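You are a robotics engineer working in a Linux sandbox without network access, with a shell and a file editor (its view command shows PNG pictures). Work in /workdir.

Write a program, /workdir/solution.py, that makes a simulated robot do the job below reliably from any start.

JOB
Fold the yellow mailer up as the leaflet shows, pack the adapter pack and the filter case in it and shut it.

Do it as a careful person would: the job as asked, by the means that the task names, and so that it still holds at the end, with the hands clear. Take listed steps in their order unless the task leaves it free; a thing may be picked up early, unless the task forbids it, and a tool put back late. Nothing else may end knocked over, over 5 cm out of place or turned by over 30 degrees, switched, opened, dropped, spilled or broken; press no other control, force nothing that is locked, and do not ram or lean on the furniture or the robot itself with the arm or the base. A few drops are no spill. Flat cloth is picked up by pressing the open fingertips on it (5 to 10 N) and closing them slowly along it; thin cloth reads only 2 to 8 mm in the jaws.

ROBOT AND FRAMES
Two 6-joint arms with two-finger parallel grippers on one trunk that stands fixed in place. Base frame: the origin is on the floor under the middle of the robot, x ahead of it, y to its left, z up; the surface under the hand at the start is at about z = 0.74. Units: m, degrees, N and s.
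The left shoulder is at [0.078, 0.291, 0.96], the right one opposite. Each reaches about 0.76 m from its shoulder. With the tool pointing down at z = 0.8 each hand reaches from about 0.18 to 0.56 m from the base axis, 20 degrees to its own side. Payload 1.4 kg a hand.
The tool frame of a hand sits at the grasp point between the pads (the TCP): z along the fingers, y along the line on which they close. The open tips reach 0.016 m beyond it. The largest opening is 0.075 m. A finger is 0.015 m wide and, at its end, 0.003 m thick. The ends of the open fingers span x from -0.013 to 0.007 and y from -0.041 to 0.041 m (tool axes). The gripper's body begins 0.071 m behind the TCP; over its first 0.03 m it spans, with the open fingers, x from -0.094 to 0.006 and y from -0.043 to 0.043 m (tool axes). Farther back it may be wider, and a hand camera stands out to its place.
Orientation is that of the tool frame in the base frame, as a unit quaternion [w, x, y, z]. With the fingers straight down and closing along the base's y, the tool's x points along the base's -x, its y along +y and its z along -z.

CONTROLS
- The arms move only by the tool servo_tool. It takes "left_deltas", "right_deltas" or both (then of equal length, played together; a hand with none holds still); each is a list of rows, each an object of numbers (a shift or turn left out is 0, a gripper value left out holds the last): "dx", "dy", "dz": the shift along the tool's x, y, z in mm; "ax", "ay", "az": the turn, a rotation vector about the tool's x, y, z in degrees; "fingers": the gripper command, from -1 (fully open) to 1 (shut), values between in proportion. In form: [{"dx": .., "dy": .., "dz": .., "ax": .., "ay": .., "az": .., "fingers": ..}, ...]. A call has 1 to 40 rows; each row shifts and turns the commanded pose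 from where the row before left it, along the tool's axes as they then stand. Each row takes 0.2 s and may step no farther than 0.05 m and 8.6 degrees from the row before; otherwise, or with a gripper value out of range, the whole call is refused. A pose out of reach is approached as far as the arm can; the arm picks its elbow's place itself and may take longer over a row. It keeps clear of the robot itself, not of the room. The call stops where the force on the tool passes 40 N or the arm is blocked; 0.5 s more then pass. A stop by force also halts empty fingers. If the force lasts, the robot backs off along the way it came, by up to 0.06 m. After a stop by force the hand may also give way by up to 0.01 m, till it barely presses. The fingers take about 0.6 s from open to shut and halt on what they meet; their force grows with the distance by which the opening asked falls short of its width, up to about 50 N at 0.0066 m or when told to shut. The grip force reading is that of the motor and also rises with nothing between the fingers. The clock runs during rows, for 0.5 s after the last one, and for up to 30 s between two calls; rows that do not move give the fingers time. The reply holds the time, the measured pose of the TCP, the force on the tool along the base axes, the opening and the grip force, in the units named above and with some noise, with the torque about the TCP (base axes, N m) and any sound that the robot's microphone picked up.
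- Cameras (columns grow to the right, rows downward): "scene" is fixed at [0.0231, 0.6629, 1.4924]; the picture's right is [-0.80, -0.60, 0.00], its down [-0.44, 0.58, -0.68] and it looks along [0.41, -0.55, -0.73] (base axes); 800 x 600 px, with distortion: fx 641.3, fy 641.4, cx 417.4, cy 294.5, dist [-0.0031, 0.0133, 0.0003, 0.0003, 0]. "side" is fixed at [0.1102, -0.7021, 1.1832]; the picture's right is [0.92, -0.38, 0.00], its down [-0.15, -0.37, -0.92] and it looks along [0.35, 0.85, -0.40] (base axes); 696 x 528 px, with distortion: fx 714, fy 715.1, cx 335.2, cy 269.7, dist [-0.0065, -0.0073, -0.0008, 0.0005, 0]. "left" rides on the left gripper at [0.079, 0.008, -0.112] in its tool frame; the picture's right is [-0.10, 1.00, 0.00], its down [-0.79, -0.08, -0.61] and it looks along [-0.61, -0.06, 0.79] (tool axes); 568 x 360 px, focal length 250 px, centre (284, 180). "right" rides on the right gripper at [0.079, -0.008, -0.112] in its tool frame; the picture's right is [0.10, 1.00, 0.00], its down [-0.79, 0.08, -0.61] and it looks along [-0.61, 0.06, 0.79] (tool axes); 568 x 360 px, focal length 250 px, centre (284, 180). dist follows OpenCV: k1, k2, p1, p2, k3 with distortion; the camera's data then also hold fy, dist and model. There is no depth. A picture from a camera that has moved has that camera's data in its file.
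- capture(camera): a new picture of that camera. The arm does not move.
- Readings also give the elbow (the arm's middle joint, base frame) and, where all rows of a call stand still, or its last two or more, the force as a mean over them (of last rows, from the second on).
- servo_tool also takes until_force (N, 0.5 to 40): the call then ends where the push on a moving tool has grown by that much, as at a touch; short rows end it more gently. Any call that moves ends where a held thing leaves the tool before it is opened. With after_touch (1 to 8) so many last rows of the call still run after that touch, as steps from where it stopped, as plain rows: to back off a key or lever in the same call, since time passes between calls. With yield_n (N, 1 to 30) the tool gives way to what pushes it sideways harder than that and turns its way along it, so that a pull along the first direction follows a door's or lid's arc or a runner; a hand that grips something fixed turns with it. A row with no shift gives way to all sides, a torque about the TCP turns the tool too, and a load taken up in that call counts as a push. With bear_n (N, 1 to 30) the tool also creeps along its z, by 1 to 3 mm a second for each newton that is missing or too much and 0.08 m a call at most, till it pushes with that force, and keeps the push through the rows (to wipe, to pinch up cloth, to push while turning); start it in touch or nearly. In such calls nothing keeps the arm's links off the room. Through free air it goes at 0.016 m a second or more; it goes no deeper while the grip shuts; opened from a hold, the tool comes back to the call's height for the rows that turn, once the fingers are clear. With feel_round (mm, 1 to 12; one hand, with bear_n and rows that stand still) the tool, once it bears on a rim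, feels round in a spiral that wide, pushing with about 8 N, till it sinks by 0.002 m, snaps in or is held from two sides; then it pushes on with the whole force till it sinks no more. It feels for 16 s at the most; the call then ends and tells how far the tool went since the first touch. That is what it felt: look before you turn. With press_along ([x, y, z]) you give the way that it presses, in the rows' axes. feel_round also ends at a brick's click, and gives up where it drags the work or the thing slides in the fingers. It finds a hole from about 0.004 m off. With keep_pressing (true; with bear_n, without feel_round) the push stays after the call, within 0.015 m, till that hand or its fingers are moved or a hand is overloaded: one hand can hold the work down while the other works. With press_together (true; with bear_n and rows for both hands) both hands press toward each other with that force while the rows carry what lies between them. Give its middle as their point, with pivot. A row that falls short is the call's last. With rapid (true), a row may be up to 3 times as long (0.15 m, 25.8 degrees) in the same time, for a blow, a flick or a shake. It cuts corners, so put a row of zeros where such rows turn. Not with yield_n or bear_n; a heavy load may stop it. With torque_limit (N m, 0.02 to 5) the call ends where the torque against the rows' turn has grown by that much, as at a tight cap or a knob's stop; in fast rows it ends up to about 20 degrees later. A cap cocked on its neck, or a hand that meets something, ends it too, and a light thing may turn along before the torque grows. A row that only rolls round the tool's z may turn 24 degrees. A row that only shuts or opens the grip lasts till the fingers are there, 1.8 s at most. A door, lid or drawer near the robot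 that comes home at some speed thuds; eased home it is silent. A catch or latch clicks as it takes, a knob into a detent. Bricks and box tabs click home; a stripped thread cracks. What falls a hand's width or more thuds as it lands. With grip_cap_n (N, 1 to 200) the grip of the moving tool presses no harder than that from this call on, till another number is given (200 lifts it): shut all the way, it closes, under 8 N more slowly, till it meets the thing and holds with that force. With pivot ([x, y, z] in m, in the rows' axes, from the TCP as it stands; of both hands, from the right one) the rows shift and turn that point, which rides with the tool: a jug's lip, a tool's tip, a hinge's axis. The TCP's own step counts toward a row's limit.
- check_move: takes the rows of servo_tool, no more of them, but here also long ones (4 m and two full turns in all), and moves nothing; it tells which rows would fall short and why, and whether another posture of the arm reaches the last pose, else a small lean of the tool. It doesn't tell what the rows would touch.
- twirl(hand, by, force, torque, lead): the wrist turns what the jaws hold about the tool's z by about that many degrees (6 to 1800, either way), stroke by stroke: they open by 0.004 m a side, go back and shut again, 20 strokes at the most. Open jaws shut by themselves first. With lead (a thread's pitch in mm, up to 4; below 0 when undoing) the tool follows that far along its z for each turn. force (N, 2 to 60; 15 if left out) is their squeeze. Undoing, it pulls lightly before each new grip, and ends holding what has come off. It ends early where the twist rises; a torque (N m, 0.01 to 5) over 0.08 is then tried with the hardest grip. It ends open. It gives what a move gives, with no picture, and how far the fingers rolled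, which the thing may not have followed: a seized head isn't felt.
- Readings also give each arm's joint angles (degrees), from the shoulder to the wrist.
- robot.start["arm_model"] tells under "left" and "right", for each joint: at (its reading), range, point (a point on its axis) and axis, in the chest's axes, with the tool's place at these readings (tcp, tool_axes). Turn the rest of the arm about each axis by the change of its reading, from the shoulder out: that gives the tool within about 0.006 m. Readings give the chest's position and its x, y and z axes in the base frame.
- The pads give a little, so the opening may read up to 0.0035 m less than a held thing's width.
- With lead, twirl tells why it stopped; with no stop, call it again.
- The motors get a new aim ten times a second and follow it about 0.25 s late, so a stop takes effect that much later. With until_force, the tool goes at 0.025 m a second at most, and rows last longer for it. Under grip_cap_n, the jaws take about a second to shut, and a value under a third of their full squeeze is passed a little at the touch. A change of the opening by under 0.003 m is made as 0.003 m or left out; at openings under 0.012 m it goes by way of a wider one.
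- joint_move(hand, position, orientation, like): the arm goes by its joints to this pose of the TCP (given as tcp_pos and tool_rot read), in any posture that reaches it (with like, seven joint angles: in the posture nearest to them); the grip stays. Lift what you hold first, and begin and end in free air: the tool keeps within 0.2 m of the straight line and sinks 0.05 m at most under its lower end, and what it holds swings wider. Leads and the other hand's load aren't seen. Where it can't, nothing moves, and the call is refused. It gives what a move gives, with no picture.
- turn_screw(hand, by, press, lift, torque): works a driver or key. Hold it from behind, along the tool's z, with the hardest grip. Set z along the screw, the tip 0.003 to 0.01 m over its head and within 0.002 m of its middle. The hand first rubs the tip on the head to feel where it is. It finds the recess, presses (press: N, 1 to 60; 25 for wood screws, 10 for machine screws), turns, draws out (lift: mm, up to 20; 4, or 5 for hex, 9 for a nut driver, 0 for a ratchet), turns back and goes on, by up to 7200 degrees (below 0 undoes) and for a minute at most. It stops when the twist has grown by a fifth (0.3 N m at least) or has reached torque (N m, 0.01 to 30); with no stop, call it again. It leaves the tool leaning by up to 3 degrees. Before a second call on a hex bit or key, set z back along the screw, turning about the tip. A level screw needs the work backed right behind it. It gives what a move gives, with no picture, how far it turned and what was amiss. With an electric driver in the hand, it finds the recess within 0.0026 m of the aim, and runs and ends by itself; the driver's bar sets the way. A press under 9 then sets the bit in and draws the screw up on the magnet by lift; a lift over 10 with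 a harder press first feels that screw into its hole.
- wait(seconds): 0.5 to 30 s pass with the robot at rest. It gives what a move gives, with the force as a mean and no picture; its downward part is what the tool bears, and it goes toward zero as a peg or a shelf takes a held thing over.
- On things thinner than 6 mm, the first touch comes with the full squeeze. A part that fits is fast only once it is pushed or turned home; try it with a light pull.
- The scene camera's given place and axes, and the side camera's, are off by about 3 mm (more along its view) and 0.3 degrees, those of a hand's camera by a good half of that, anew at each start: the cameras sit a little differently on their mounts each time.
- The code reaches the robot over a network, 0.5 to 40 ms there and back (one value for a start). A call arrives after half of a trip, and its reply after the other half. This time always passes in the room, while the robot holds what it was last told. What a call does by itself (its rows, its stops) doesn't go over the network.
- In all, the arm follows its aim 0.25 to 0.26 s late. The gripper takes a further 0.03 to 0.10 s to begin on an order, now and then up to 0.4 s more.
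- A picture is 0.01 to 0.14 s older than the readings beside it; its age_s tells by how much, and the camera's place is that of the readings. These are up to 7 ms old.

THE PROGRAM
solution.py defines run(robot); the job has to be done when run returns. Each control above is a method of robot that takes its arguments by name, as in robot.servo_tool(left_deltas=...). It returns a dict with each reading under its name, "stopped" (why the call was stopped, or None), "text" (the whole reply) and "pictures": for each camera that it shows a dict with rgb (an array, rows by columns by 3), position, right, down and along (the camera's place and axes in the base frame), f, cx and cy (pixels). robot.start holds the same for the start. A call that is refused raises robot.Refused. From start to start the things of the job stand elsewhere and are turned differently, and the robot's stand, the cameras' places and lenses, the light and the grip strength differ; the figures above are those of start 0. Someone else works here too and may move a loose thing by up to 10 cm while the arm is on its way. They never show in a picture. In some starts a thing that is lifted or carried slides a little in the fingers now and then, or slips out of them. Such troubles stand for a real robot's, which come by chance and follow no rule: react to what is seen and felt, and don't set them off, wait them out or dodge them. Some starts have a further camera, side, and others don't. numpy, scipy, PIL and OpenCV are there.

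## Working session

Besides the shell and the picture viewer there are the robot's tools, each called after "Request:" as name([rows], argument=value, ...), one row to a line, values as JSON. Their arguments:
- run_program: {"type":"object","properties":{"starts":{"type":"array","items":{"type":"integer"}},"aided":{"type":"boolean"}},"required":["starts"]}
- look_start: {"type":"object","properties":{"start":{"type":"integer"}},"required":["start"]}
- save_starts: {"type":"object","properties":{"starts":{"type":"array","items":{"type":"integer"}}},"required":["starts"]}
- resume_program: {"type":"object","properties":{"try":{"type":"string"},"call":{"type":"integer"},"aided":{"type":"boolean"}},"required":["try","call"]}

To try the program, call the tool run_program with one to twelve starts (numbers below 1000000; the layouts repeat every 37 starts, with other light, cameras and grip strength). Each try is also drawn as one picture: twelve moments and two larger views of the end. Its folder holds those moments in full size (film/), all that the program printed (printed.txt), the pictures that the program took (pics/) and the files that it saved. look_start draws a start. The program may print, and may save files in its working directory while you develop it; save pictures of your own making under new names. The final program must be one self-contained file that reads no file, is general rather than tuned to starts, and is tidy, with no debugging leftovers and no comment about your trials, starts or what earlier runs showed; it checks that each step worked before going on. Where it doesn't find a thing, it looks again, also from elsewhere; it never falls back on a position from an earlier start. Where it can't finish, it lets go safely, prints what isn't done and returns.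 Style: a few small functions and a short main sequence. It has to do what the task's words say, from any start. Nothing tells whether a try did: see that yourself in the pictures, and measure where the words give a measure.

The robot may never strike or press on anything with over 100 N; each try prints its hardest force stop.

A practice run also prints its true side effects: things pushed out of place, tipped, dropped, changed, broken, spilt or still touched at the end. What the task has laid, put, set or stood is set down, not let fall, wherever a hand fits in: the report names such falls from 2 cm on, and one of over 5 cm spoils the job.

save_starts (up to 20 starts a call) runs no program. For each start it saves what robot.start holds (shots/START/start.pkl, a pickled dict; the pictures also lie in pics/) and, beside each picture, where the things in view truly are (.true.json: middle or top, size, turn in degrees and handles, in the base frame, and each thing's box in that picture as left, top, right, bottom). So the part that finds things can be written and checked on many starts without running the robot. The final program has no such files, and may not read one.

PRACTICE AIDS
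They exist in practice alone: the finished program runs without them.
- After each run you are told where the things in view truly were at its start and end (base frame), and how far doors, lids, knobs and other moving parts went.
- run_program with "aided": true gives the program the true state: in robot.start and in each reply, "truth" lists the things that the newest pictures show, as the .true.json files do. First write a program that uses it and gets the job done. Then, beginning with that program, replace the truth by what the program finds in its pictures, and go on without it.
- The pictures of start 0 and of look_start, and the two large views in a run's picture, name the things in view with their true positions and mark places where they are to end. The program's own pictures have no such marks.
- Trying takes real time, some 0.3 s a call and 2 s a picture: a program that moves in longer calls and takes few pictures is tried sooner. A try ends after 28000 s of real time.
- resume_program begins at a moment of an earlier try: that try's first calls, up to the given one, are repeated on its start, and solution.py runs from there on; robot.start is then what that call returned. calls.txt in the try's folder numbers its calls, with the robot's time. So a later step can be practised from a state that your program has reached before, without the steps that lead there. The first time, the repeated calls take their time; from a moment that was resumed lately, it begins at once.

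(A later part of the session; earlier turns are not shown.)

Request:
run_program(starts=[4,8,25,33,29,2,35,24], aided=true)

```text
start 4: the program ran to its end; ended at 648 s after 335 calls; force stops 1, the hardest at 40 N; side effects: none; picture: runs/074_start4/film.png
truly, at the start (base frame, m): yellow mailer middle [0.317, 0.136, 0.741], turned -151.0 degrees; adapter pack middle [0.286, -0.217, 0.753], turned 14.0 degrees; yellow mailer inside top [0.319, 0.133, 0.743], turned -151.0 degrees; filter case middle [0.308, -0.305, 0.752], turned 14.0 degrees; goods tray middle [0.297, -0.261, 0.746], turned 14.0 degrees; yellow mailer right lid wing middle [0.316, -0.064, 0.741], turned to 0.0 degrees (shut 90.0, open 0.0); yellow mailer tuck flap middle [0.442, -0.085, 0.741], turned to -0.0 degrees (shut 90.0, open 0.0); yellow mailer back wall middle [0.36, 0.06, 0.741], turned to -0.0 degrees (shut 90.0, open 0.0); yellow mailer lid middle [0.402, -0.014, 0.741], turned to -0.0 degrees (shut 90.0, open 0.0); yellow mailer front wall middle [0.275, 0.212, 0.741], turned to 0.0 degrees (shut 90.0, open 0.0); yellow mailer right outer wall middle [0.214, 0.078, 0.741], turned to -0.0 degrees (shut 90.0, open 0.0); yellow mailer right back ear middle [0.264, 0.007, 0.741], turned to 0.0 degrees (shut 90.0, open 0.0); yellow mailer left outer wall middle [0.421, 0.194, 0.741], turned to -0.0 degrees (shut 90.0, open 0.0); yellow mailer right wall top middle [0.184, 0.061, 0.741], turned to 0.0 degrees (shut 90.0, open 0.0); yellow mailer right front ear middle [0.179, 0.157, 0.741], turned to -0.0 degrees (shut 90.0, open 0.0); yellow mailer left back ear middle [0.455, 0.115, 0.741], turned to 0.0 degrees (shut 90.0, open 0.0)
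truly, at the end (base frame, m): yellow mailer middle [0.386, 0.126, 0.741], turned -84.0 degrees; adapter pack middle [0.379, 0.158, 0.752], turned -83.0 degrees; yellow mailer inside top [0.39, 0.126, 0.743], turned -84.0 degrees; filter case middle [0.312, -0.304, 0.752], turned 15.0 degrees; yellow mailer left lid wing middle [0.434, 0.231, 0.858], turned to 0.3 degrees (shut 90.0, open 0.0); yellow mailer left wall top middle [0.377, 0.211, 0.803], turned to 83.7 degrees (shut 90.0, open 0.0); yellow mailer left front ear middle [0.346, 0.208, 0.771], turned to 89.5 degrees (shut 90.0, open 0.0); yellow mailer left outer wall middle [0.377, 0.214, 0.772], turned to 89.6 degrees (shut 90.0, open 0.0); yellow mailer left inner wall middle [0.378, 0.207, 0.773], turned to 95.6 degrees (shut 90.0, open 0.0); yellow mailer left back ear middle [0.409, 0.214, 0.771], turned to 89.5 degrees (shut 90.0, open 0.0); yellow mailer tuck flap middle [0.444, 0.132, 0.939], turned to -0.4 degrees (shut 90.0, open 0.0); goods tray middle [0.297, -0.261, 0.746], turned 14.0 degrees; yellow mailer lid middle [0.443, 0.132, 0.857], turned to 0.5 degrees (shut 90.0, open 0.0); yellow mailer front wall middle [0.329, 0.12, 0.772], turned to 89.0 degrees (shut 90.0, open 0.0); yellow mailer back wall middle [0.442, 0.132, 0.772], turned to 89.1 degrees (shut 90.0, open 0.0); yellow mailer right wall top middle [0.394, 0.041, 0.803], turned to 82.9 degrees (shut 90.0, open 0.0)
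truly, parts that move: yellow mailer right lid wing turns from 90 (shut) to 0 (open) degrees: 0 at the start, 0 to 0.2 on the way, 0.1 at the end; yellow mailer tuck flap turns from 90 (shut) to 0 (open) degrees: -0 at the start, -0.6 to 1 on the way, -0.4 at the end; yellow mailer back wall turns from 90 (shut) to 0 (open) degrees: -0 at the start, -0.5 to 156.8 on the way, 89.1 at the end; yellow mailer lid turns from 90 (shut) to 0 (open) degrees: -0 at the start, -1.8 to 8.5 on the way, 0.5 at the end; yellow mailer front wall turns from 90 (shut) to 0 (open) degrees: 0 at the start, 0 to 141.3 on the way, 89 at the end; yellow mailer right outer wall turns from 90 (shut) to 0 (open) degrees: -0 at the start, -0.2 to 90.4 on the way, 89.6 at the end; yellow mailer right back ear turns from 90 (shut) to 0 (open) degrees: 0 at the start, -60.7 to 145.9 on the way, 89.5 at the end; yellow mailer left outer wall turns from 90 (shut) to 0 (open) degrees: -0 at the start, -0.2 to 90.4 on the way, 89.6 at the end
  solved 2.9 [5, 5] [316.3 138.  -60.4] [317. 136. -61.]
  !STOP 34 drag stopped in row 17 (left hand): the force on the tool passed its limit at 40 N (the readings are from
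slide the mailer within reach: the arm stopped: stopped in row 17 (left hand): the force on the tool passed its limit at 40 N (the readings are from after the stop); the commanded pose is now the measured one
slide the mailer within reach x5
  solved 2.5 [5, 5] [367.6 125.8   7.1] [368. 122.   7.]
  !STOP 160 roll_side stopped in row 3 (left hand): the held thing left the tool; the commanded pose is now the measured o
  !KEY 198 can_reach every 
  !KEY 230 can_reach every 
pack the filter case: the filter case or the mailer has shifted
  !KEY 258 can_reach every 
pack the filter case: the filter case or the mailer has shifted
  !KEY 286 can_reach every 
pack the filter case: the filter case or the mailer has shifted
  !KEY 314 can_reach every 
pack the filter case: the filter case or the mailer has shifted
pack the filter case x4
ENDED Failed('could not pack the filter case') ['job:90', 'pack_goods:1465', 'achieve:97', 'achieve:1424']

start 8: the program ran to its end; ended at 611 s after 317 calls; force stops 0; side effects: filter case was let fall 3 cm into its place; picture: runs/074_start8/film.png
truly, at the start (base frame, m): yellow mailer middle [0.346, 0.073, 0.741], turned -89.0 degrees; adapter pack middle [0.252, -0.227, 0.753], turned 44.0 degrees; yellow mailer inside top [0.35, 0.073, 0.743], turned -89.0 degrees; filter case middle [0.314, -0.291, 0.752], turned 44.0 degrees; goods tray middle [0.283, -0.259, 0.746], turned 44.0 degrees; yellow mailer right inner wall middle [0.35, -0.113, 0.741], turned to 0.0 degrees (shut 90.0, open 0.0); yellow mailer left inner wall middle [0.341, 0.259, 0.741], turned to 0.0 degrees (shut 90.0, open 0.0); yellow mailer right wall top middle [0.349, -0.08, 0.741], turned to 0.0 degrees (shut 90.0, open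 0.0); yellow mailer right front ear middle [0.263, -0.039, 0.741], turned to -0.0 degrees (shut 90.0, open 0.0); yellow mailer left wall top middle [0.342, 0.226, 0.741], turned to 0.0 degrees (shut 90.0, open 0.0); yellow mailer right outer wall middle [0.349, -0.046, 0.741], turned to -0.0 degrees (shut 90.0, open 0.0); yellow mailer left outer wall middle [0.343, 0.192, 0.741], turned to -0.0 degrees (shut 90.0, open 0.0); yellow mailer left front ear middle [0.257, 0.181, 0.741], turned to -0.0 degrees (shut 90.0, open 0.0); yellow mailer right back ear middle [0.434, -0.035, 0.741], turned to 0.0 degrees (shut 90.0, open 0.0); yellow mailer left back ear middle [0.429, 0.185, 0.741], turned to 0.0 degrees (shut 90.0, open 0.0); yellow mailer front wall middle [0.259, 0.071, 0.741], turned to 0.0 degrees (shut 90.0, open 0.0)
truly, at the end (base frame, m): yellow mailer middle [0.39, 0.137, 0.741], turned -79.0 degrees; adapter pack middle [0.386, 0.17, 0.752], turned -71.0 degrees; yellow mailer inside top [0.394, 0.138, 0.743], turned -79.0 degrees; filter case middle [0.358, -0.178, 0.748], turned 48.0 degrees; yellow mailer left lid wing middle [0.428, 0.246, 0.858], turned to 0.4 degrees (shut 90.0, open 0.0); yellow mailer left wall top middle [0.374, 0.22, 0.803], turned to 84.7 degrees (shut 90.0, open 0.0); yellow mailer left front ear middle [0.343, 0.214, 0.771], turned to 89.5 degrees (shut 90.0, open 0.0); yellow mailer left outer wall middle [0.373, 0.224, 0.772], turned to 89.6 degrees (shut 90.0, open 0.0); yellow mailer left inner wall middle [0.374, 0.217, 0.773], turned to 94.6 degrees (shut 90.0, open 0.0); yellow mailer left back ear middle [0.405, 0.226, 0.771], turned to 89.5 degrees (shut 90.0, open 0.0); yellow mailer tuck flap middle [0.449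, 0.149, 0.939], turned to -0.5 degrees (shut 90.0, open 0.0); yellow mailer lid middle [0.448, 0.148, 0.857], turned to 0.1 degrees (shut 90.0, open 0.0); goods tray middle [0.283, -0.259, 0.746], turned 44.0 degrees; yellow mailer front wall middle [0.335, 0.126, 0.772], turned to 89.8 degrees (shut 90.0, open 0.0); yellow mailer back wall middle [0.446, 0.148, 0.772], turned to 89.1 degrees (shut 90.0, open 0.0); yellow mailer right wall top middle [0.407, 0.053, 0.803], turned to 81.6 degrees (shut 90.0, open 0.0)
truly, parts that move: yellow mailer right inner wall turns from 90 (shut) to 0 (open) degrees: 0 at the start, 0 to 109.9 on the way, 97.7 at the end; yellow mailer left inner wall turns from 90 (shut) to 0 (open) degrees: 0 at the start, 0 to 103.6 on the way, 94.6 at the end; yellow mailer right wall top turns from 90 (shut) to 0 (open) degrees: 0 at the start, -0.6 to 99.5 on the way, 81.6 at the end; yellow mailer right front ear turns from 90 (shut) to 0 (open) degrees: -0 at the start, -17.3 to 141.4 on the way, 89.5 at the end; yellow mailer left wall top turns from 90 (shut) to 0 (open) degrees: 0 at the start, -0.4 to 99.6 on the way, 84.7 at the end; yellow mailer right outer wall turns from 90 (shut) to 0 (open) degrees: -0 at the start, -0.3 to 90.4 on the way, 89.6 at the end; yellow mailer left outer wall turns from 90 (shut) to 0 (open) degrees: -0 at the start, -0 to 90.4 on the way, 89.6 at the end; yellow mailer left front ear turns from 90 (shut) to 0 (open) degrees: -0 at the start, -17.3 to 143.5 on the way, 89.5 at the end
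  solved 1.8 [5, 5] [347.7  75.1   1.5] [346.  73.   1.]
slide the mailer within reach x3
  solved 1.6 [5, 5] [356.7 139.7   9.6] [353. 139.  10.]
  !KEY 194 can_reach every 
  !KEY 226 can_reach every 
pack the filter case: the filter case or the mailer has shifted
  !KEY 254 can_reach every 
pack the filter case: the filter case or the mailer has shifted
  !KEY 278 can_reach every 
pack the filter case: the filter case or the mailer has shifted
  !KEY 302 can_reach every 
  !STOP 308 bring stopped in row 5 (right hand): the held thing left the tool; the commanded pose is now the measured 
pack the filter case: the arm stopped: stopped in row 5 (right hand): the held thing left the tool; the commanded pose is now the measured one
pack the filter case x4
ENDED Failed('could not pack the filter case') ['job:90', 'pack_goods:1465', 'achieve:97', 'achieve:1424']

start 25: the program ran to its end; ended at 780 s after 375 calls; force stops 0; side effects: none; picture: runs/074_start25/film.png
truly, at the start (base frame, m): yellow mailer middle [0.4, 0.303, 0.741], turned 140.0 degrees; adapter pack middle [0.432, -0.092, 0.753], turned -56.0 degrees; yellow mailer inside top [0.397, 0.3, 0.743], turned 140.0 degrees; filter case middle [0.358, -0.142, 0.752], turned -56.0 degrees; yellow mailer right outer wall middle [0.309, 0.38, 0.741], turned to -0.0 degrees (shut 90.0, open 0.0); yellow mailer front wall middle [0.456, 0.369, 0.741], turned to 0.0 degrees (shut 90.0, open 0.0); yellow mailer back wall middle [0.343, 0.236, 0.741], turned to -0.0 degrees (shut 90.0, open 0.0); yellow mailer right front ear middle [0.372, 0.439, 0.741], turned to -0.0 degrees (shut 90.0, open 0.0); yellow mailer right wall top middle [0.283, 0.402, 0.741], turned to 0.0 degrees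 (shut 90.0, open 0.0); yellow mailer right back ear middle [0.261, 0.309, 0.741], turned to 0.0 degrees (shut 90.0, open 0.0); yellow mailer right inner wall middle [0.258, 0.423, 0.741], turned to 0.0 degrees (shut 90.0, open 0.0); yellow mailer left outer wall middle [0.49, 0.226, 0.741], turned to -0.0 degrees (shut 90.0, open 0.0); yellow mailer left front ear middle [0.539, 0.297, 0.741], turned to -0.0 degrees (shut 90.0, open 0.0); yellow mailer left back ear middle [0.428, 0.166, 0.741], turned to 0.0 degrees (shut 90.0, open 0.0); yellow mailer lid middle [0.288, 0.171, 0.741], turned to -0.0 degrees (shut 90.0, open 0.0); yellow mailer right lid wing middle [0.212, 0.235, 0.741], turned to 0.0 degrees (shut 90.0, open 0.0)
truly, at the end (base frame, m): yellow mailer middle [0.41, 0.137, 0.741], turned -82.0 degrees; adapter pack middle [0.403, 0.174, 0.752], turned -81.0 degrees; yellow mailer inside top [0.414, 0.137, 0.743], turned -82.0 degrees; filter case middle [0.42, 0.103, 0.751], turned -81.0 degrees; yellow mailer right wall top middle [0.423, 0.052, 0.803], turned to 82.6 degrees (shut 90.0, open 0.0); yellow mailer left wall top middle [0.398, 0.221, 0.803], turned to 83.0 degrees (shut 90.0, open 0.0); yellow mailer right front ear middle [0.391, 0.048, 0.771], turned to 89.5 degrees (shut 90.0, open 0.0); yellow mailer left front ear middle [0.366, 0.216, 0.771], turned to 89.5 degrees (shut 90.0, open 0.0); yellow mailer right outer wall middle [0.423, 0.049, 0.772], turned to 89.6 degrees (shut 90.0, open 0.0); yellow mailer right lid wing middle [0.422, 0.061, 0.778], turned to 90.2 degrees (shut 90.0, open 0.0); yellow mailer right inner wall middle [0.422, 0.056, 0.773], turned to 96.7 degrees (shut 90.0, open 0.0); yellow mailer left outer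 wall middle [0.397, 0.224, 0.772], turned to 89.6 degrees (shut 90.0, open 0.0); yellow mailer left lid wing middle [0.4, 0.213, 0.778], turned to 89.4 degrees (shut 90.0, open 0.0); yellow mailer left inner wall middle [0.398, 0.217, 0.773], turned to 96.3 degrees (shut 90.0, open 0.0); goods tray middle [0.395, -0.117, 0.746], turned -56.0 degrees; yellow mailer right back ear middle [0.453, 0.057, 0.77], turned to 89.5 degrees (shut 90.0, open 0.0)
truly, parts that move: yellow mailer right outer wall turns from 90 (shut) to 0 (open) degrees: -0 at the start, -0 to 90.4 on the way, 89.6 at the end; yellow mailer front wall turns from 90 (shut) to 0 (open) degrees: 0 at the start, 0 to 139 on the way, 89.2 at the end; yellow mailer back wall turns from 90 (shut) to 0 (open) degrees: -0 at the start, -0.2 to 154.7 on the way, 91.2 at the end; yellow mailer right front ear turns from 90 (shut) to 0 (open) degrees: -0 at the start, -8.6 to 142 on the way, 89.5 at the end; yellow mailer right wall top turns from 90 (shut) to 0 (open) degrees: 0 at the start, -0.6 to 99.5 on the way, 82.6 at the end; yellow mailer right back ear turns from 90 (shut) to 0 (open) degrees: 0 at the start, -53.4 to 139.1 on the way, 89.5 at the end; yellow mailer right inner wall turns from 90 (shut) to 0 (open) degrees: 0 at the start, -0.1 to 105.9 on the way, 96.7 at the end; yellow mailer left outer wall turns from 90 (shut) to 0 (open) degrees: -0 at the start, -0 to 90.4 on the way, 89.6 at the end
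  solved 2.6 [5, 4] [ 389.1  305.6 -130.2] [ 400.  303. -130.]
slide the mailer within reach x7
  solved 2.3 [5, 5] [386.7 220.2   6.6] [399. 215.   6.]
fold the front wall x2
  !KEY 227 can_reach every 
  !KEY 255 can_reach every 
pack the filter case: the filter case or the mailer has shifted
  !KEY 279 can_reach every 
pack the filter case: the filter case or the mailer has shifted
  !KEY 303 can_reach every 
pack the filter case x3

start 33: the program ran to its end; ended at 607 s after 310 calls; force stops 0; side effects: none; picture: runs/074_start33/film.png
truly, at the start (base frame, m): yellow mailer middle [0.301, 0.151, 0.741], turned -19.0 degrees; adapter pack middle [0.285, -0.273, 0.753], turned 26.0 degrees; yellow mailer inside top [0.302, 0.155, 0.743], turned -19.0 degrees; filter case middle [0.325, -0.353, 0.752], turned 26.0 degrees; yellow mailer front wall middle [0.272, 0.069, 0.741], turned to 0.0 degrees (shut 90.0, open 0.0); yellow mailer right front ear middle [0.377, 0.034, 0.741], turned to -0.0 degrees (shut 90.0, open 0.0); yellow mailer right outer wall middle [0.413, 0.112, 0.741], turned to -0.0 degrees (shut 90.0, open 0.0); yellow mailer right wall top middle [0.445, 0.101, 0.741], turned to 0.0 degrees (shut 90.0, open 0.0); yellow mailer back wall middle [0.33, 0.233, 0.741], turned to -0.0 degrees (shut 90.0, open 0.0); yellow mailer left front ear middle [0.169, 0.107, 0.741], turned to -0.0 degrees (shut 90.0, open 0.0); yellow mailer right back ear middle [0.433, 0.196, 0.741], turned to 0.0 degrees (shut 90.0, open 0.0); yellow mailer left outer wall middle [0.189, 0.19, 0.741], turned to -0.0 degrees (shut 90.0, open 0.0); yellow mailer right inner wall middle [0.477, 0.09, 0.741], turned to 0.0 degrees (shut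 90.0, open 0.0); yellow mailer left wall top middle [0.157, 0.202, 0.741], turned to -0.0 degrees (shut 90.0, open 0.0); yellow mailer left back ear middle [0.226, 0.268, 0.741], turned to 0.0 degrees (shut 90.0, open 0.0); yellow mailer lid middle [0.358, 0.314, 0.741], turned to -0.0 degrees (shut 90.0, open 0.0)
truly, at the end (base frame, m): yellow mailer middle [0.386, 0.137, 0.741], turned -80.0 degrees; adapter pack middle [0.372, 0.171, 0.752], turned 101.0 degrees; yellow mailer inside top [0.39, 0.138, 0.743], turned -80.0 degrees; filter case middle [0.323, -0.354, 0.752], turned 27.0 degrees; yellow mailer left lid wing middle [0.425, 0.245, 0.858], turned to 0.6 degrees (shut 90.0, open 0.0); yellow mailer left wall top middle [0.371, 0.221, 0.803], turned to 82.5 degrees (shut 90.0, open 0.0); yellow mailer left front ear middle [0.339, 0.215, 0.771], turned to 89.5 degrees (shut 90.0, open 0.0); yellow mailer left outer wall middle [0.37, 0.224, 0.772], turned to 89.6 degrees (shut 90.0, open 0.0); yellow mailer left inner wall middle [0.372, 0.217, 0.773], turned to 96.8 degrees (shut 90.0, open 0.0); yellow mailer left back ear middle [0.402, 0.227, 0.771], turned to 89.5 degrees (shut 90.0, open 0.0); yellow mailer tuck flap middle [0.444, 0.148, 0.939], turned to -0.4 degrees (shut 90.0, open 0.0); yellow mailer lid middle [0.443, 0.147, 0.857], turned to 0.6 degrees (shut 90.0, open 0.0); yellow mailer front wall middle [0.33, 0.127, 0.772], turned to 89.1 degrees (shut 90.0, open 0.0); goods tray middle [0.305, -0.313, 0.746], turned 26.0 degrees; yellow mailer back wall middle [0.442, 0.147, 0.772], turned to 88.9 degrees (shut 90.0, open 0.0); yellow mailer right wall top middle [0.401, 0.053, 0.803], turned to 81.8 degrees (shut 90.0, open 0.0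)
truly, parts that move: yellow mailer front wall turns from 90 (shut) to 0 (open) degrees: 0 at the start, 0 to 139.1 on the way, 89.1 at the end; yellow mailer right front ear turns from 90 (shut) to 0 (open) degrees: -0 at the start, -8.8 to 143 on the way, 89.5 at the end; yellow mailer right outer wall turns from 90 (shut) to 0 (open) degrees: -0 at the start, -0.1 to 90.4 on the way, 89.6 at the end; yellow mailer right wall top turns from 90 (shut) to 0 (open) degrees: 0 at the start, -0.6 to 99.4 on the way, 81.8 at the end; yellow mailer back wall turns from 90 (shut) to 0 (open) degrees: -0 at the start, -0.2 to 151.8 on the way, 88.9 at the end; yellow mailer left front ear turns from 90 (shut) to 0 (open) degrees: -0 at the start, -8.8 to 140.8 on the way, 89.5 at the end; yellow mailer right back ear turns from 90 (shut) to 0 (open) degrees: 0 at the start, -43 to 141.4 on the way, 89.5 at the end; yellow mailer left outer wall turns from 90 (shut) to 0 (open) degrees: -0 at the start, -0 to 90.4 on the way, 89.6 at the end
  solved 1.8 [5, 5] [305.6 149.4  70.7] [301. 151.  71.]
slide the mailer within reach x3
  solved 2.6 [5, 5] [346.6 141.5  10.7] [341. 142.  11.]
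  !KEY 76 fold_front_wall left  ow 9: the arm would meet the robot's body; short by 0.005 m and 2.0 degrees)
  !KEY 80 fold_front_wall left  ow 1: the arm would meet the robot's body; short by 0.015 m and 0.0 degrees)
  !KEY 81 fold_front_wall left  ow 1: the arm would meet the robot's body; short by 0.031 m and 0.0 degrees)
  !KEY 82 fold_front_wall left  ow 1: the arm would meet the robot's body; short by 0.04 m and 0.0 degrees)
  !KEY 196 can_reach every 
  !KEY 224 can_reach every 
pack the filter case: the filter case or the mailer has shifted
  !KEY 248 can_reach every 
pack the filter case: the filter case or the mailer has shifted
  !KEY 272 can_reach every 
pack the filter case: the filter case or the mailer has shifted
pack the filter case: the filter case is not to be found
pack the filter case x4
ENDED Failed('could not pack the filter case') ['job:90', 'pack_goods:1465', 'achieve:97', 'achieve:1424']

start 29: the program ran to its end; ended at 103 s after 78 calls; force stops 0; side effects: none; picture: runs/074_start29/film.png
truly, at the start (base frame, m): yellow mailer middle [0.458, 0.245, 0.741], turned -18.0 degrees; adapter pack middle [0.519, -0.089, 0.753], turned 100.0 degrees; yellow mailer inside top [0.459, 0.249, 0.743], turned -18.0 degrees; filter case middle [0.608, -0.074, 0.752], turned 100.0 degrees; yellow mailer left outer wall middle [0.344, 0.281, 0.741], turned to -0.0 degrees (shut 90.0, open 0.0); yellow mailer left wall top middle [0.312, 0.291, 0.741], turned to -0.0 degrees (shut 90.0, open 0.0); yellow mailer left inner wall middle [0.28, 0.302, 0.741], turned to -0.0 degrees (shut 90.0, open 0.0); yellow mailer left front ear middle [0.327, 0.197, 0.741], turned to -0.0 degrees (shut 90.0, open 0.0); yellow mailer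 left back ear middle [0.379, 0.36, 0.741], turned to 0.0 degrees (shut 90.0, open 0.0); yellow mailer front wall middle [0.431, 0.162, 0.741], turned to 0.0 degrees (shut 90.0, open 0.0); yellow mailer back wall middle [0.484, 0.328, 0.741], turned to -0.0 degrees (shut 90.0, open 0.0); yellow mailer left lid wing middle [0.416, 0.44, 0.741], turned to 0.0 degrees (shut 90.0, open 0.0); yellow mailer lid middle [0.51, 0.409, 0.741], turned to -0.0 degrees (shut 90.0, open 0.0); yellow mailer right outer wall middle [0.571, 0.208, 0.741], turned to -0.0 degrees (shut 90.0, open 0.0); yellow mailer right front ear middle [0.536, 0.13, 0.741], turned to -0.0 degrees (shut 90.0, open 0.0); yellow mailer right back ear middle [0.589, 0.293, 0.741], turned to 0.0 degrees (shut 90.0, open 0.0)
truly, at the end (base frame, m): yellow mailer middle [0.458, 0.245, 0.741], turned -18.0 degrees; adapter pack middle [0.519, -0.089, 0.753], turned 100.0 degrees; yellow mailer inside top [0.459, 0.249, 0.743], turned -18.0 degrees; filter case middle [0.608, -0.074, 0.752], turned 100.0 degrees; yellow mailer left back ear middle [0.379, 0.36, 0.741], turned to 0.0 degrees (shut 90.0, open 0.0); yellow mailer left lid wing middle [0.416, 0.44, 0.741], turned to 0.0 degrees (shut 90.0, open 0.0); yellow mailer left inner wall middle [0.28, 0.302, 0.741], turned to -0.0 degrees (shut 90.0, open 0.0); yellow mailer left wall top middle [0.312, 0.291, 0.741], turned to -0.0 degrees (shut 90.0, open 0.0); yellow mailer left outer wall middle [0.344, 0.281, 0.741], turned to -0.0 degrees (shut 90.0, open 0.0); yellow mailer back wall middle [0.484, 0.328, 0.741], turned to -0.0 degrees (shut 90.0, open 0.0); yellow mailer lid middle [0.51, 0.409, 0.741], turned to -0.0 degrees (shut 90.0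, open 0.0); yellow mailer left front ear middle [0.327, 0.197, 0.741], turned to -0.0 degrees (shut 90.0, open 0.0); yellow mailer tuck flap middle [0.535, 0.487, 0.741], turned to -0.0 degrees (shut 90.0, open 0.0); yellow mailer front wall middle [0.431, 0.162, 0.741], turned to 0.0 degrees (shut 90.0, open 0.0); yellow mailer right lid wing middle [0.605, 0.379, 0.741], turned to 0.0 degrees (shut 90.0, open 0.0); yellow mailer right back ear middle [0.589, 0.293, 0.741], turned to 0.0 degrees (shut 90.0, open 0.0)
truly, parts that move: yellow mailer left outer wall turns from 90 (shut) to 0 (open) degrees: -0 at the start, -0 to -0 on the way, -0 at the end; yellow mailer left wall top turns from 90 (shut) to 0 (open) degrees: -0 at the start, -0 to -0 on the way, -0 at the end; yellow mailer left inner wall turns from 90 (shut) to 0 (open) degrees: -0 at the start, -0 to -0 on the way, -0 at the end; yellow mailer left front ear turns from 90 (shut) to 0 (open) degrees: -0 at the start, -0 to -0 on the way, -0 at the end; yellow mailer left back ear turns from 90 (shut) to 0 (open) degrees: 0 at the start, 0 to 0 on the way, 0 at the end; yellow mailer front wall turns from 90 (shut) to 0 (open) degrees: 0 at the start, 0 to 0 on the way, 0 at the end; yellow mailer back wall turns from 90 (shut) to 0 (open) degrees: -0 at the start, -0 to -0 on the way, -0 at the end; yellow mailer left lid wing turns from 90 (shut) to 0 (open) degrees: 0 at the start, 0 to 0 on the way, 0 at the end
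  solved 9.7 [2, 5] [458.3 239.7  72.7] [458. 245.  72.]
  solved 3.3 [1, 5] [464.8 240.3  72. ] [458. 245.  72.]
  solved 5.8 [2, 5] [462.2 242.3  71.7] [458. 245.  72.]
ENDED Failed('the views of the blank do not agree') ['job:90', 'lay_out:1437', 'calibrate:736']

start 2: the program ran to its end; ended at 592 s after 298 calls; force stops 0; side effects: none; picture: runs/074_start2/film.png
truly, at the start (base frame, m): yellow mailer middle [0.417, 0.047, 0.741], turned -94.0 degrees; adapter pack middle [0.597, -0.298, 0.753], turned 158.0 degrees; yellow mailer inside top [0.421, 0.047, 0.743], turned -94.0 degrees; filter case middle [0.631, -0.215, 0.752], turned 158.0 degrees; yellow mailer left inner wall middle [0.431, 0.233, 0.741], turned to 0.0 degrees (shut 90.0, open 0.0); yellow mailer left front ear middle [0.339, 0.163, 0.741], turned to -0.0 degrees (shut 90.0, open 0.0); yellow mailer left wall top middle [0.428, 0.199, 0.741], turned to 0.0 degrees (shut 90.0, open 0.0); yellow mailer left outer wall middle [0.426, 0.166, 0.741], turned to -0.0 degrees (shut 90.0, open 0.0); yellow mailer left back ear middle [0.51, 0.15, 0.741], turned to 0.0 degrees (shut 90.0, open 0.0); yellow mailer front wall middle [0.33, 0.053, 0.741], turned to 0.0 degrees (shut 90.0, open 0.0)
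truly, at the end (base frame, m): yellow mailer middle [0.379, 0.175, 0.741], turned -81.0 degrees; adapter pack middle [0.372, 0.205, 0.752], turned 99.0 degrees; yellow mailer inside top [0.383, 0.175, 0.743], turned -81.0 degrees; filter case middle [0.642, -0.226, 0.752], turned 161.0 degrees; yellow mailer left lid wing middle [0.419, 0.281, 0.858], turned to 0.4 degrees (shut 90.0, open 0.0); yellow mailer left wall top middle [0.367, 0.259, 0.803], turned to 83.2 degrees (shut 90.0, open 0.0); yellow mailer left front ear middle [0.335, 0.254, 0.771], turned to 89.5 degrees (shut 90.0, open 0.0); yellow mailer left outer wall middle [0.366, 0.262, 0.772], turned to 89.6 degrees (shut 90.0, open 0.0); yellow mailer left inner wall middle [0.367, 0.255, 0.773], turned to 96.1 degrees (shut 90.0, open 0.0); yellow mailer left back ear middle [0.398, 0.264, 0.771], turned to 89.5 degrees (shut 90.0, open 0.0); yellow mailer tuck flap middle [0.432, 0.183, 0.939], turned to 0.2 degrees (shut 90.0, open 0.0); yellow mailer lid middle [0.434, 0.183, 0.857], turned to 1.4 degrees (shut 90.0, open 0.0); yellow mailer front wall middle [0.323, 0.166, 0.772], turned to 90.0 degrees (shut 90.0, open 0.0); yellow mailer back wall middle [0.435, 0.183, 0.772], turned to 89.8 degrees (shut 90.0, open 0.0); yellow mailer right wall top middle [0.392, 0.09, 0.803], turned to 82.3 degrees (shut 90.0, open 0.0); yellow mailer right front ear middle [0.361, 0.086, 0.771], turned to 89.5 degrees (shut 90.0, open 0.0)
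truly, parts that move: yellow mailer left inner wall turns from 90 (shut) to 0 (open) degrees: 0 at the start, 0 to 110.7 on the way, 96.1 at the end; yellow mailer left front ear turns from 90 (shut) to 0 (open) degrees: -0 at the start, -12.9 to 143.3 on the way, 89.5 at the end; yellow mailer left wall top turns from 90 (shut) to 0 (open) degrees: 0 at the start, -0.4 to 99.2 on the way, 83.2 at the end; yellow mailer left outer wall turns from 90 (shut) to 0 (open) degrees: -0 at the start, -0 to 90.4 on the way, 89.6 at the end; yellow mailer left back ear turns from 90 (shut) to 0 (open) degrees: 0 at the start, -50.1 to 144.8 on the way, 89.5 at the end; yellow mailer front wall turns from 90 (shut) to 0 (open) degrees: 0 at the start, 0 to 141.1 on the way, 90 at the end; yellow mailer right inner wall turns from 90 (shut) to 0 (open) degrees: 0 at the start, 0 to 106.4 on the way, 96.9 at the end; yellow mailer right wall top turns from 90 (shut) to 0 (open) degrees: 0 at the start, -0.6 to 99.6 on the way, 82.3 at the end
  solved 2.5 [5, 5] [411.4  47.4  -4.3] [417.  47.  -4.]
slide the mailer within reach x3
  solved 1.5 [5, 5] [390.5 140.6   6.4] [398. 138.   6.]
  !KEY 185 can_reach every 
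  !KEY 213 can_reach every 
pack the filter case: the filter case or the mailer has shifted
  !KEY 237 can_reach every 
pack the filter case: the filter case or the mailer has shifted
  !KEY 261 can_reach every 
pack the filter case: the filter case is not in the fingers
  !KEY 277 can_reach every 
pack the filter case: the filter case or the mailer has shifted
pack the filter case x4
ENDED Failed('could not pack the filter case') ['job:90', 'pack_goods:1465', 'achieve:97', 'achieve:1424']

start 35: the program ran to its end; ended at 615 s after 317 calls; force stops 4, the hardest at 40 N; side effects: none; picture: runs/074_start35/film.png
truly, at the start (base frame, m): yellow mailer middle [0.454, 0.049, 0.741], turned -121.0 degrees; adapter pack middle [0.544, -0.286, 0.753], turned 86.0 degrees; yellow mailer inside top [0.457, 0.047, 0.743], turned -121.0 degrees; filter case middle [0.634, -0.292, 0.752], turned 86.0 degrees; yellow mailer left front ear middle [0.436, 0.188, 0.741], turned to -0.0 degrees (shut 90.0, open 0.0); yellow mailer left inner wall middle [0.549, 0.209, 0.741], turned to 0.0 degrees (shut 90.0, open 0.0); yellow mailer front wall middle [0.379, 0.094, 0.741], turned to 0.0 degrees (shut 90.0, open 0.0); yellow mailer left wall top middle [0.532, 0.181, 0.741], turned to 0.0 degrees (shut 90.0, open 0.0); yellow mailer left outer wall middle [0.515, 0.152, 0.741], turned to -0.0 degrees (shut 90.0, open 0.0)
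truly, at the end (base frame, m): yellow mailer middle [0.408, 0.136, 0.741], turned -83.0 degrees; adapter pack middle [0.408, 0.172, 0.752], turned 98.0 degrees; yellow mailer inside top [0.412, 0.136, 0.743], turned -83.0 degrees; filter case middle [0.634, -0.292, 0.752], turned 86.0 degrees; yellow mailer left lid wing middle [0.455, 0.242, 0.858], turned to 0.5 degrees (shut 90.0, open 0.0); yellow mailer left wall top middle [0.398, 0.22, 0.803], turned to 83.4 degrees (shut 90.0, open 0.0); yellow mailer left front ear middle [0.367, 0.217, 0.771], turned to 89.5 degrees (shut 90.0, open 0.0); yellow mailer left outer wall middle [0.398, 0.224, 0.772], turned to 89.6 degrees (shut 90.0, open 0.0); yellow mailer left inner wall middle [0.399, 0.217, 0.773], turned to 95.8 degrees (shut 90.0, open 0.0); yellow mailer left back ear middle [0.43, 0.224, 0.771], turned to 89.5 degrees (shut 90.0, open 0.0); yellow mailer tuck flap middle [0.468, 0.143, 0.939], turned to -0.4 degrees (shut 90.0, open 0.0); yellow mailer lid middle [0.467, 0.143, 0.857], turned to -0.1 degrees (shut 90.0, open 0.0); yellow mailer front wall middle [0.352, 0.129, 0.772], turned to 89.8 degrees (shut 90.0, open 0.0); yellow mailer back wall middle [0.465, 0.143, 0.772], turned to 89.0 degrees (shut 90.0, open 0.0); yellow mailer right wall top middle [0.419, 0.051, 0.803], turned to 81.8 degrees (shut 90.0, open 0.0); yellow mailer right front ear middle [0.387, 0.048, 0.771], turned to 89.5 degrees (shut 90.0, open 0.0)
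truly, parts that move: yellow mailer left front ear turns from 90 (shut) to 0 (open) degrees: -0 at the start, -12.9 to 142.9 on the way, 89.5 at the end; yellow mailer left inner wall turns from 90 (shut) to 0 (open) degrees: 0 at the start, 0 to 109.2 on the way, 95.8 at the end; yellow mailer front wall turns from 90 (shut) to 0 (open) degrees: 0 at the start, 0 to 141.1 on the way, 89.8 at the end; yellow mailer left wall top turns from 90 (shut) to 0 (open) degrees: 0 at the start, -0.3 to 99.2 on the way, 83.4 at the end; yellow mailer left outer wall turns from 90 (shut) to 0 (open) degrees: -0 at the start, -0 to 90.4 on the way, 89.6 at the end; yellow mailer right inner wall turns from 90 (shut) to 0 (open) degrees: 0 at the start, -0.1 to 101.8 on the way, 97.4 at the end; yellow mailer right wall top turns from 90 (shut) to 0 (open) degrees: 0 at the start, -0.5 to 99.4 on the way, 81.8 at the end; yellow mailer right back ear turns from 90 (shut) to 0 (open) degrees: 0 at the start, -50.7 to 142.3 on the way, 89.5 at the end
  solved 1.6 [5, 4] [445.8  48.1 -31.1] [454.  49. -31.]
  !STOP 44 drag stopped in row 16 (right hand): the force on the tool passed its limit at 40 N (the readings are fro
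slide the mailer within reach: the arm stopped: stopped in row 16 (right hand): the force on the tool passed its limit at 40 N (the readings are from after the stop); the commanded pose is now the measured one
slide the mailer within reach x6
  solved 2.0 [5, 5] [392.9 135.3   5.6] [403. 137.   6.]
lift the front wall x2
  !KEY 223 can_reach every 
  !KEY 251 can_reach every 
  !STOP 252 pick stopped in row 15 (right hand): the force on the tool passed its limit at 40 N (the readings are fro
pack the filter case: the arm stopped: stopped in row 15 (right hand): the force on the tool passed its limit at 40 N (the readings are from after the stop); the commanded pose is now the measured one
  !STOP 253 back_off stopped in row 1 (right hand): the force on the tool passed its limit at 40 N (the readings are from
  !STOP 255 back_off stopped in row 5 (right hand): the force on the tool passed its limit at 40 N (the readings are from
pack the filter case: the filter case is not to be found
pack the filter case: the filter case is not to be found
pack the filter case: the filter case is not to be found
pack the filter case x4
ENDED Failed('could not pack the filter case') ['job:90', 'pack_goods:1465', 'achieve:97', 'achieve:1424']

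start 24: the program ran to its end; ended at 264 s after 140 calls; force stops 12, the hardest at 40 N; side effects: none; picture: runs/074_start24/film.png
truly, at the start (base frame, m): yellow mailer middle [0.452, 0.284, 0.741], turned -98.0 degrees; adapter pack middle [0.433, -0.116, 0.753], turned -163.0 degrees; yellow mailer inside top [0.456, 0.284, 0.743], turned -98.0 degrees; filter case middle [0.407, -0.03, 0.752], turned -163.0 degrees; yellow mailer front wall middle [0.366, 0.297, 0.741], turned to 0.0 degrees (shut 90.0, open 0.0); yellow mailer left front ear middle [0.383, 0.406, 0.741], turned to -0.0 degrees (shut 90.0, open 0.0); yellow mailer right front ear middle [0.352, 0.188, 0.741], turned to -0.0 degrees (shut 90.0, open 0.0); yellow mailer left outer wall middle [0.469, 0.402, 0.741], turned to -0.0 degrees (shut 90.0, open 0.0); yellow mailer right outer wall middle [0.435, 0.167, 0.741], turned to -0.0 degrees (shut 90.0, open 0.0); yellow mailer left wall top middle [0.474, 0.436, 0.741], turned to 0.0 degrees (shut 90.0, open 0.0); yellow mailer right wall top middle [0.43, 0.133, 0.741], turned to 0.0 degrees (shut 90.0, open 0.0); yellow mailer left inner wall middle [0.479, 0.469, 0.741], turned to 0.0 degrees (shut 90.0, open 0.0); yellow mailer back wall middle [0.538, 0.272, 0.741], turned to -0.0 degrees (shut 90.0, open 0.0); yellow mailer left back ear middle [0.553, 0.381, 0.741], turned to 0.0 degrees (shut 90.0, open 0.0); yellow mailer right inner wall middle [0.425, 0.1, 0.741], turned to 0.0 degrees (shut 90.0, open 0.0); yellow mailer right back ear middle [0.521, 0.163, 0.741], turned to 0.0 degrees (shut 90.0, open 0.0)
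truly, at the end (base frame, m): yellow mailer middle [0.289, 0.422, 0.742], turned -115.0 degrees; adapter pack middle [0.428, -0.124, 0.753], turned -157.0 degrees; yellow mailer inside top [0.293, 0.42, 0.743], turned -115.0 degrees; filter case middle [0.393, -0.041, 0.752], turned -157.0 degrees; yellow mailer front wall middle [0.235, 0.447, 0.771], turned to 83.1 degrees (shut 90.0, open 0.0); yellow mailer back wall middle [0.368, 0.386, 0.742], turned to -0.2 degrees (shut 90.0, open 0.0); yellow mailer left front ear middle [0.281, 0.547, 0.77], turned to -0.4 degrees (shut 90.0, open 0.0); yellow mailer left back ear middle [0.413, 0.486, 0.742], turned to 0.3 degrees (shut 90.0, open 0.0); yellow mailer left outer wall middle [0.339, 0.53, 0.742], turned to -0.1 degrees (shut 90.0, open 0.0); yellow mailer right front ear middle [0.189, 0.347, 0.77], turned to 1.3 degrees (shut 90.0, open 0.0); yellow mailer lid middle [0.446, 0.35, 0.742], turned to 0.4 degrees (shut 90.0, open 0.0); yellow mailer right back ear middle [0.321, 0.286, 0.742], turned to 0.2 degrees (shut 90.0, open 0.0); yellow mailer left wall top middle [0.353, 0.561, 0.742], turned to 0.2 degrees (shut 90.0, open 0.0); yellow mailer right outer wall middle [0.239, 0.314, 0.742], turned to 0.0 degrees (shut 90.0, open 0.0); yellow mailer left lid wing middle [0.488, 0.44, 0.742], turned to -0.4 degrees (shut 90.0, open 0.0); goods tray middle [0.41, -0.083, 0.746], turned -157.0 degrees
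truly, parts that move: yellow mailer front wall turns from 90 (shut) to 0 (open) degrees: 0 at the start, 0 to 141.2 on the way, 83.1 at the end; yellow mailer left front ear turns from 90 (shut) to 0 (open) degrees: -0 at the start, -13.1 to 0.3 on the way, -0.4 at the end; yellow mailer right front ear turns from 90 (shut) to 0 (open) degrees: -0 at the start, -13.1 to 1.8 on the way, 1.3 at the end; yellow mailer left outer wall turns from 90 (shut) to 0 (open) degrees: -0 at the start, -0.1 to 0.4 on the way, -0.1 at the end; yellow mailer right outer wall turns from 90 (shut) to 0 (open) degrees: -0 at the start, -0.2 to 0.2 on the way, 0 at the end; yellow mailer left wall top turns from 90 (shut) to 0 (open) degrees: 0 at the start, 0 to 0.2 on the way, 0.2 at the end; yellow mailer right wall top turns from 90 (shut) to 0 (open) degrees: 0 at the start, 0 to 0.2 on the way, 0.1 at the end; yellow mailer left inner wall turns from 90 (shut) to 0 (open) degrees: 0 at the start, 0 to 0.1 on the way, 0 at the end
  solved 7.4 [5, 5] [449.2 282.5  -8.4] [452. 284.  -8.]
slide the mailer within reach x3
  solved 2.8 [5, 5] [403.6 262.   10. ] [408. 264.  10.]
lift the front wall x3
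  !STOP 106 raise_back_wall stopped in row 3 (left hand): the force on the tool passed its limit at 40 N (the readings are from 
fold the back wall: the arm stopped: stopped in row 3 (left hand): the force on the tool passed its limit at 40 N (the readings are from after the stop); the commanded pose is now the measured one
  !STOP 107 back_off stopped in row 10 (left hand): the force on the tool passed its limit at 40 N (the readings are from
  !STOP 108 back_off stopped in row 2 (left hand): the force on the tool passed its limit at 40 N (the readings are from 
  !STOP 109 back_off stopped in row 3 (left hand): the force on the tool passed its limit at 40 N (the readings are from 
  !STOP 118 raise_back_wall stopped in row 4 (left hand): the force on the tool passed its limit at 40 N (the readings are from 
fold the back wall: the arm stopped: stopped in row 4 (left hand): the force on the tool passed its limit at 40 N (the readings are from after the stop); the commanded pose is now the measured one
  !STOP 119 back_off stopped in row 9 (left hand): the force on the tool passed its limit at 40 N (the readings are from 
  !STOP 120 back_off stopped in row 3 (left hand): the force on the tool passed its limit at 40 N (the readings are from 
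  !STOP 121 back_off stopped in row 2 (left hand): the force on the tool passed its limit at 40 N (the readings are from 
  !STOP 130 raise_back_wall stopped in row 1 (left hand): the force on the tool passed its limit at 40 N (the readings are from 
fold the back wall: the arm stopped: stopped in row 1 (left hand): the force on the tool passed its limit at 40 N (the readings are from after the stop); the commanded pose is now the measured one
  !STOP 131 back_off stopped in row 2 (left hand): the force on the tool passed its limit at 40 N (the readings are from 
  !STOP 132 back_off stopped in row 4 (left hand): the force on the tool passed its limit at 40 N (the readings are from 
  !STOP 133 back_off stopped in row 3 (left hand): the force on the tool passed its limit at 40 N (the readings are from 
fold the back wall x3
ENDED Failed('could not fold the back wall') ['job:90', 'raise_walls:1445', 'achieve:97', 'achieve:1424']
```

```bash
cd /workdir; for s in 4 8 25 33 2 35; do echo == $s; grep -A1 "sits_well.*capture" runs/074_start$s/log.txt | grep good | cut -c1-60 | tr '\n' ';'; echo; done; grep -h "MARK" runs/074_start25/log.txt | tail -1; for s in 4 35; do echo == $s; grep -E " drag:|seen" runs/074_start$s/log.txt | head -24 | cut -c1-150; done
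```

```text
== 4
  good ada [402.7  -0.1   1.5] [400. -28.   6.];  good fil [377.3  -1.1   0. ] [404. -31. 186.];  good fil [379.2  -1.   -0.8] [404. -29. 186.];  good fil [376.   -1.1  -0.8] [401. -28. 186.];  good fil [379.5  -1.7  90.2] [404. -28. 187.];
== 8
  good ada [395.6   0.7  12.8] [423. -18.  19.];  good fil [379.8   0.1   0. ] [420. -18. 101.];  good fil [382.9   0.1   1.5] [426. -12. 101.];  good fil [382.9   0.7   0.8] [424. -15. 101.];
== 25
  good ada [402.1   1.3   0.8] [428. -15.  11.];  good fil [377.6   0.7   0.8] [433. -15.  10.];  good fil [377.9   1.5   2.2] [433. -15.  10.];  good fil None [431. -17.  10.];
== 33
  good ada [398.5   0.6   0. ] [408. -16. 189.];  good fil [377.3   0.1   0.8] [408. -15. 189.];  good fil [381.2  -0.1   0.8] [412. -15. 100.];  good fil [376.2   0.1   0.8] [411. -16. 189.];
== 2
  good ada [399.2   1.7   0. ] [409. -26. 186.];  good fil [380.4   1.3  91. ] [410. -27. 187.];  good fil [379.2   1.7  93.2] [406. -12. 187.];  good fil [380.    1.6  91. ] [399.   8. -83.];
== 35
  good ada [395.9  -0.    0. ] [419. -20. 187.];
MARK (7, 'shut') call 375 t=780.0 real=1478
== 4
27 drag:834 L[0,-1,11][0,-1,1]w0F[-1,0,2]   
28 drag:835 L[19,40,4][-14,-22,4]w0F[-6,0,9]  M=(355,137,-62,0,0) 
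29 drag:838 L[20,39,73][1,-1,-1]w0F[0,-1,-2]  M=(356,137,-62,0,0) 
  seen 0.82 0.93 [354.4 138.5 -61.7] [-1.6  1.5  0.3] 
33 drag:834 L[-62,72,10][-1,-1,0]w0F[3,-1,0] R[61,73,12][-1,0,2]w0F[2,3,1]   
34 drag:835 L[-85,4,4][8,51,3]w0F[2,1,4] R[94,-16,5][6,33,8]w0F[3,4,1]  M=(354,128,-24,0,0) 
  seen 0.78 0.92 [358.  129.5 -23.5] [-1.   2.5  0.5] 
40 drag:834 L[-28,89,8][-7,-4,-3]w0F[0,-1,1] R[22,89,10][1,-4,-1]w0F[1,0,1]   
41 drag:835 L[-61,63,1][37,23,0]w0F[11,4,22] R[80,51,3][-14,17,6]w0F[-7,-5,10]  lbe=0 M=(368,124,-3,0,0) 
42 drag:838 L[-66,62,66][-5,-1,-5]w0F[0,-1,-4] R[81,48,71][1,-4,-2]w0F[-2,-2,-2]  M=(368,124,-3,1,0) 
  seen 0.85 0.92 [368.1 126.5  -2.7] [0.1 2.5 0.3] 
46 drag:834 L[-11,94,9][-7,-1,-2]w0F[0,0,2] R[8,92,8][4,-3,-3]w0F[-3,-3,0]   
47 drag:835 L[-32,90,1][32,5,1]w0F[9,4,24] R[34,89,3][-26,10,6]w0F[2,3,10]  M=(368,123,4,0,0) 
48 drag:838 L[-39,91,68][-7,1,-3]w0F[0,0,-4] R[36,87,72][2,-1,-1]w0F[-1,0,-2]  M=(368,123,4,1,0) 
  seen 0.87 0.92 [368.1 125.    4.5] [0.1 2.  0.5] 
52 drag:834 L[-4,94,9][-6,-1,-1]w0F[-4,1,3] R[0,91,10][2,-4,-1]w0F[0,-1,1]   
53 drag:835 L[-16,94,1][31,-1,1]w0F[9,3,25] R[15,93,3][-27,4,6]w0F[1,4,8]  M=(369,122,7,0,0) 
54 drag:838 L[-22,97,65][-6,3,-6]w0F[3,-1,-1] R[18,88,71][3,-4,-2]w0F[-6,-6,0]  M=(368,122,7,1,0) 
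  seen 0.86 0.91 [367.9 124.4   7. ] [-0.1  2.4 -0. ] 
  seen 0.83 0.91 [370.7 126.9   7.1] [-1.3  3.9  0.1] fw=11/9
  seen 0.74 0.85 [373.6 129.4   5.5] [-1.4  4.4  0.5] fw=85/84 lfe=0/-0 rfe=0/-0
  seen 0.49 0.86 [382.  132.6   5.9] [2.  3.6 0.9] fw=68/70 bw=97/101 lfe=-1/-0 lbe=-33/-33 rfe=-1/-0 rbe=-27/-33
  seen 0.71 0.88 [379.5 130.1   5.6] [-0.5  3.1  0.6] fw=80/79 bw=83/82 lfe=0/-0 lbe=-33/-33 rfe=80/80 rbe=87/86
  seen 0.73 0.87 [379.8 131.3   5.7] [-0.2  4.3  0.7] fw=81/80 bw=92/92 lfe=87/86 lbe=88/88 rfe=80/80 rbe=85/86
== 35
37 drag:834 L[-3,1,11][-3,1,0]w0F[-1,0,2]   
38 drag:835 L[-63,48,2][30,-12,5]w0F[2,-4,14]  M=(432,103,-32,0,0) 
39 drag:838 L[-64,47,70][-1,-1,-2]w0F[-2,0,-1]   
  seen 0.89 0.91 [423.8 102.  -32.6] [-8.2 -1.  -0.6] 
43 drag:834 L[-23,87,19][6,-4,8]w0F[-2,1,1] R[26,88,12][-2,-2,1]w0F[1,0,2]   
44 drag:835 L[-93,23,5][11,8,5]w0F[-3,0,1] R[73,38,30][-26,25,32]w0F[-1,-2,3]  M=(433,105,-12,0,0) 
  seen 0.85 0.92 [427.  105.8 -12.2] [-8.  -0.2 -0.2] 
50 drag:834 L[-13,92,14][-1,-2,3]w0F[2,0,1] R[17,91,9][6,-3,-2]w0F[5,4,-1]   
51 drag:835 L[-38,82,1][45,15,1]w0F[7,4,15] R[45,76,14][-34,14,17]w0F[-8,-3,23]  M=(432,106,-7,0,0) 
52 drag:838 L[-40,84,70][-2,2,-1]w0F[1,0,-4] R[44,76,82][0,0,-2]w0F[7,4,0]  M=(434,107,-5,0,0) 
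  seen 0.47 0.77 [426.3 106.8  -5.1] [-7.7 -0.2 -0.1] 
56 drag:834 L[-7,95,13][-1,0,2]w0F[-1,1,2] R[8,91,8][3,-4,-2]w0F[-1,0,2]   
57 drag:835 L[-29,89,1][40,8,2]w0F[8,4,12] R[41,76,19][-24,0,22]w0F[-2,-1,29]  M=(432,106,-1,0,0) 
58 drag:838 L[-32,92,70][-3,3,-1]w0F[0,0,-3] R[41,74,88][0,-1,-1]w0F[2,1,1]  M=(432,106,-1,1,0) 
  seen 0.45 0.71 [424.6 105.5  -1.3] [-7.4 -0.5 -0.3] 
62 drag:834 L[-6,95,13][-3,0,2]w0F[2,-2,0] R[7,94,13][4,-1,2]w0F[0,0,2]   
63 drag:835 L[-30,90,1][31,2,2]w0F[5,3,15] R[29,90,5][-28,9,9]w0F[-12,-5,12]  M=(430,105,7,0,0) 
64 drag:838 L[-30,93,69][-1,3,-3]w0F[0,-1,-3] R[29,88,76][0,-2,0]w0F[-8,-6,0]  M=(430,105,8,1,0) 
  seen 0.45 0.76 [422.9 104.5   7.2] [-7.1 -0.5 -0.8] 
69 drag:834 L[-1,0,10][-1,0,0]w0F[-6,3,1]   
70 drag:835 L[-33,47,2][23,-26,4]w0F[5,-5,12]  M=(403,137,6,0,0) 
71 drag:838 L[-33,47,71][-1,-1,-1]w0F[1,0,-5]   
  seen 0.87 0.93 [394.1 136.3   5.5] [-8.9 -0.7 -0.5] 
  seen 0.86 0.93 [394.6 135.3   5.4] [-10.4  -1.7  -0.6] fw=6/4
```

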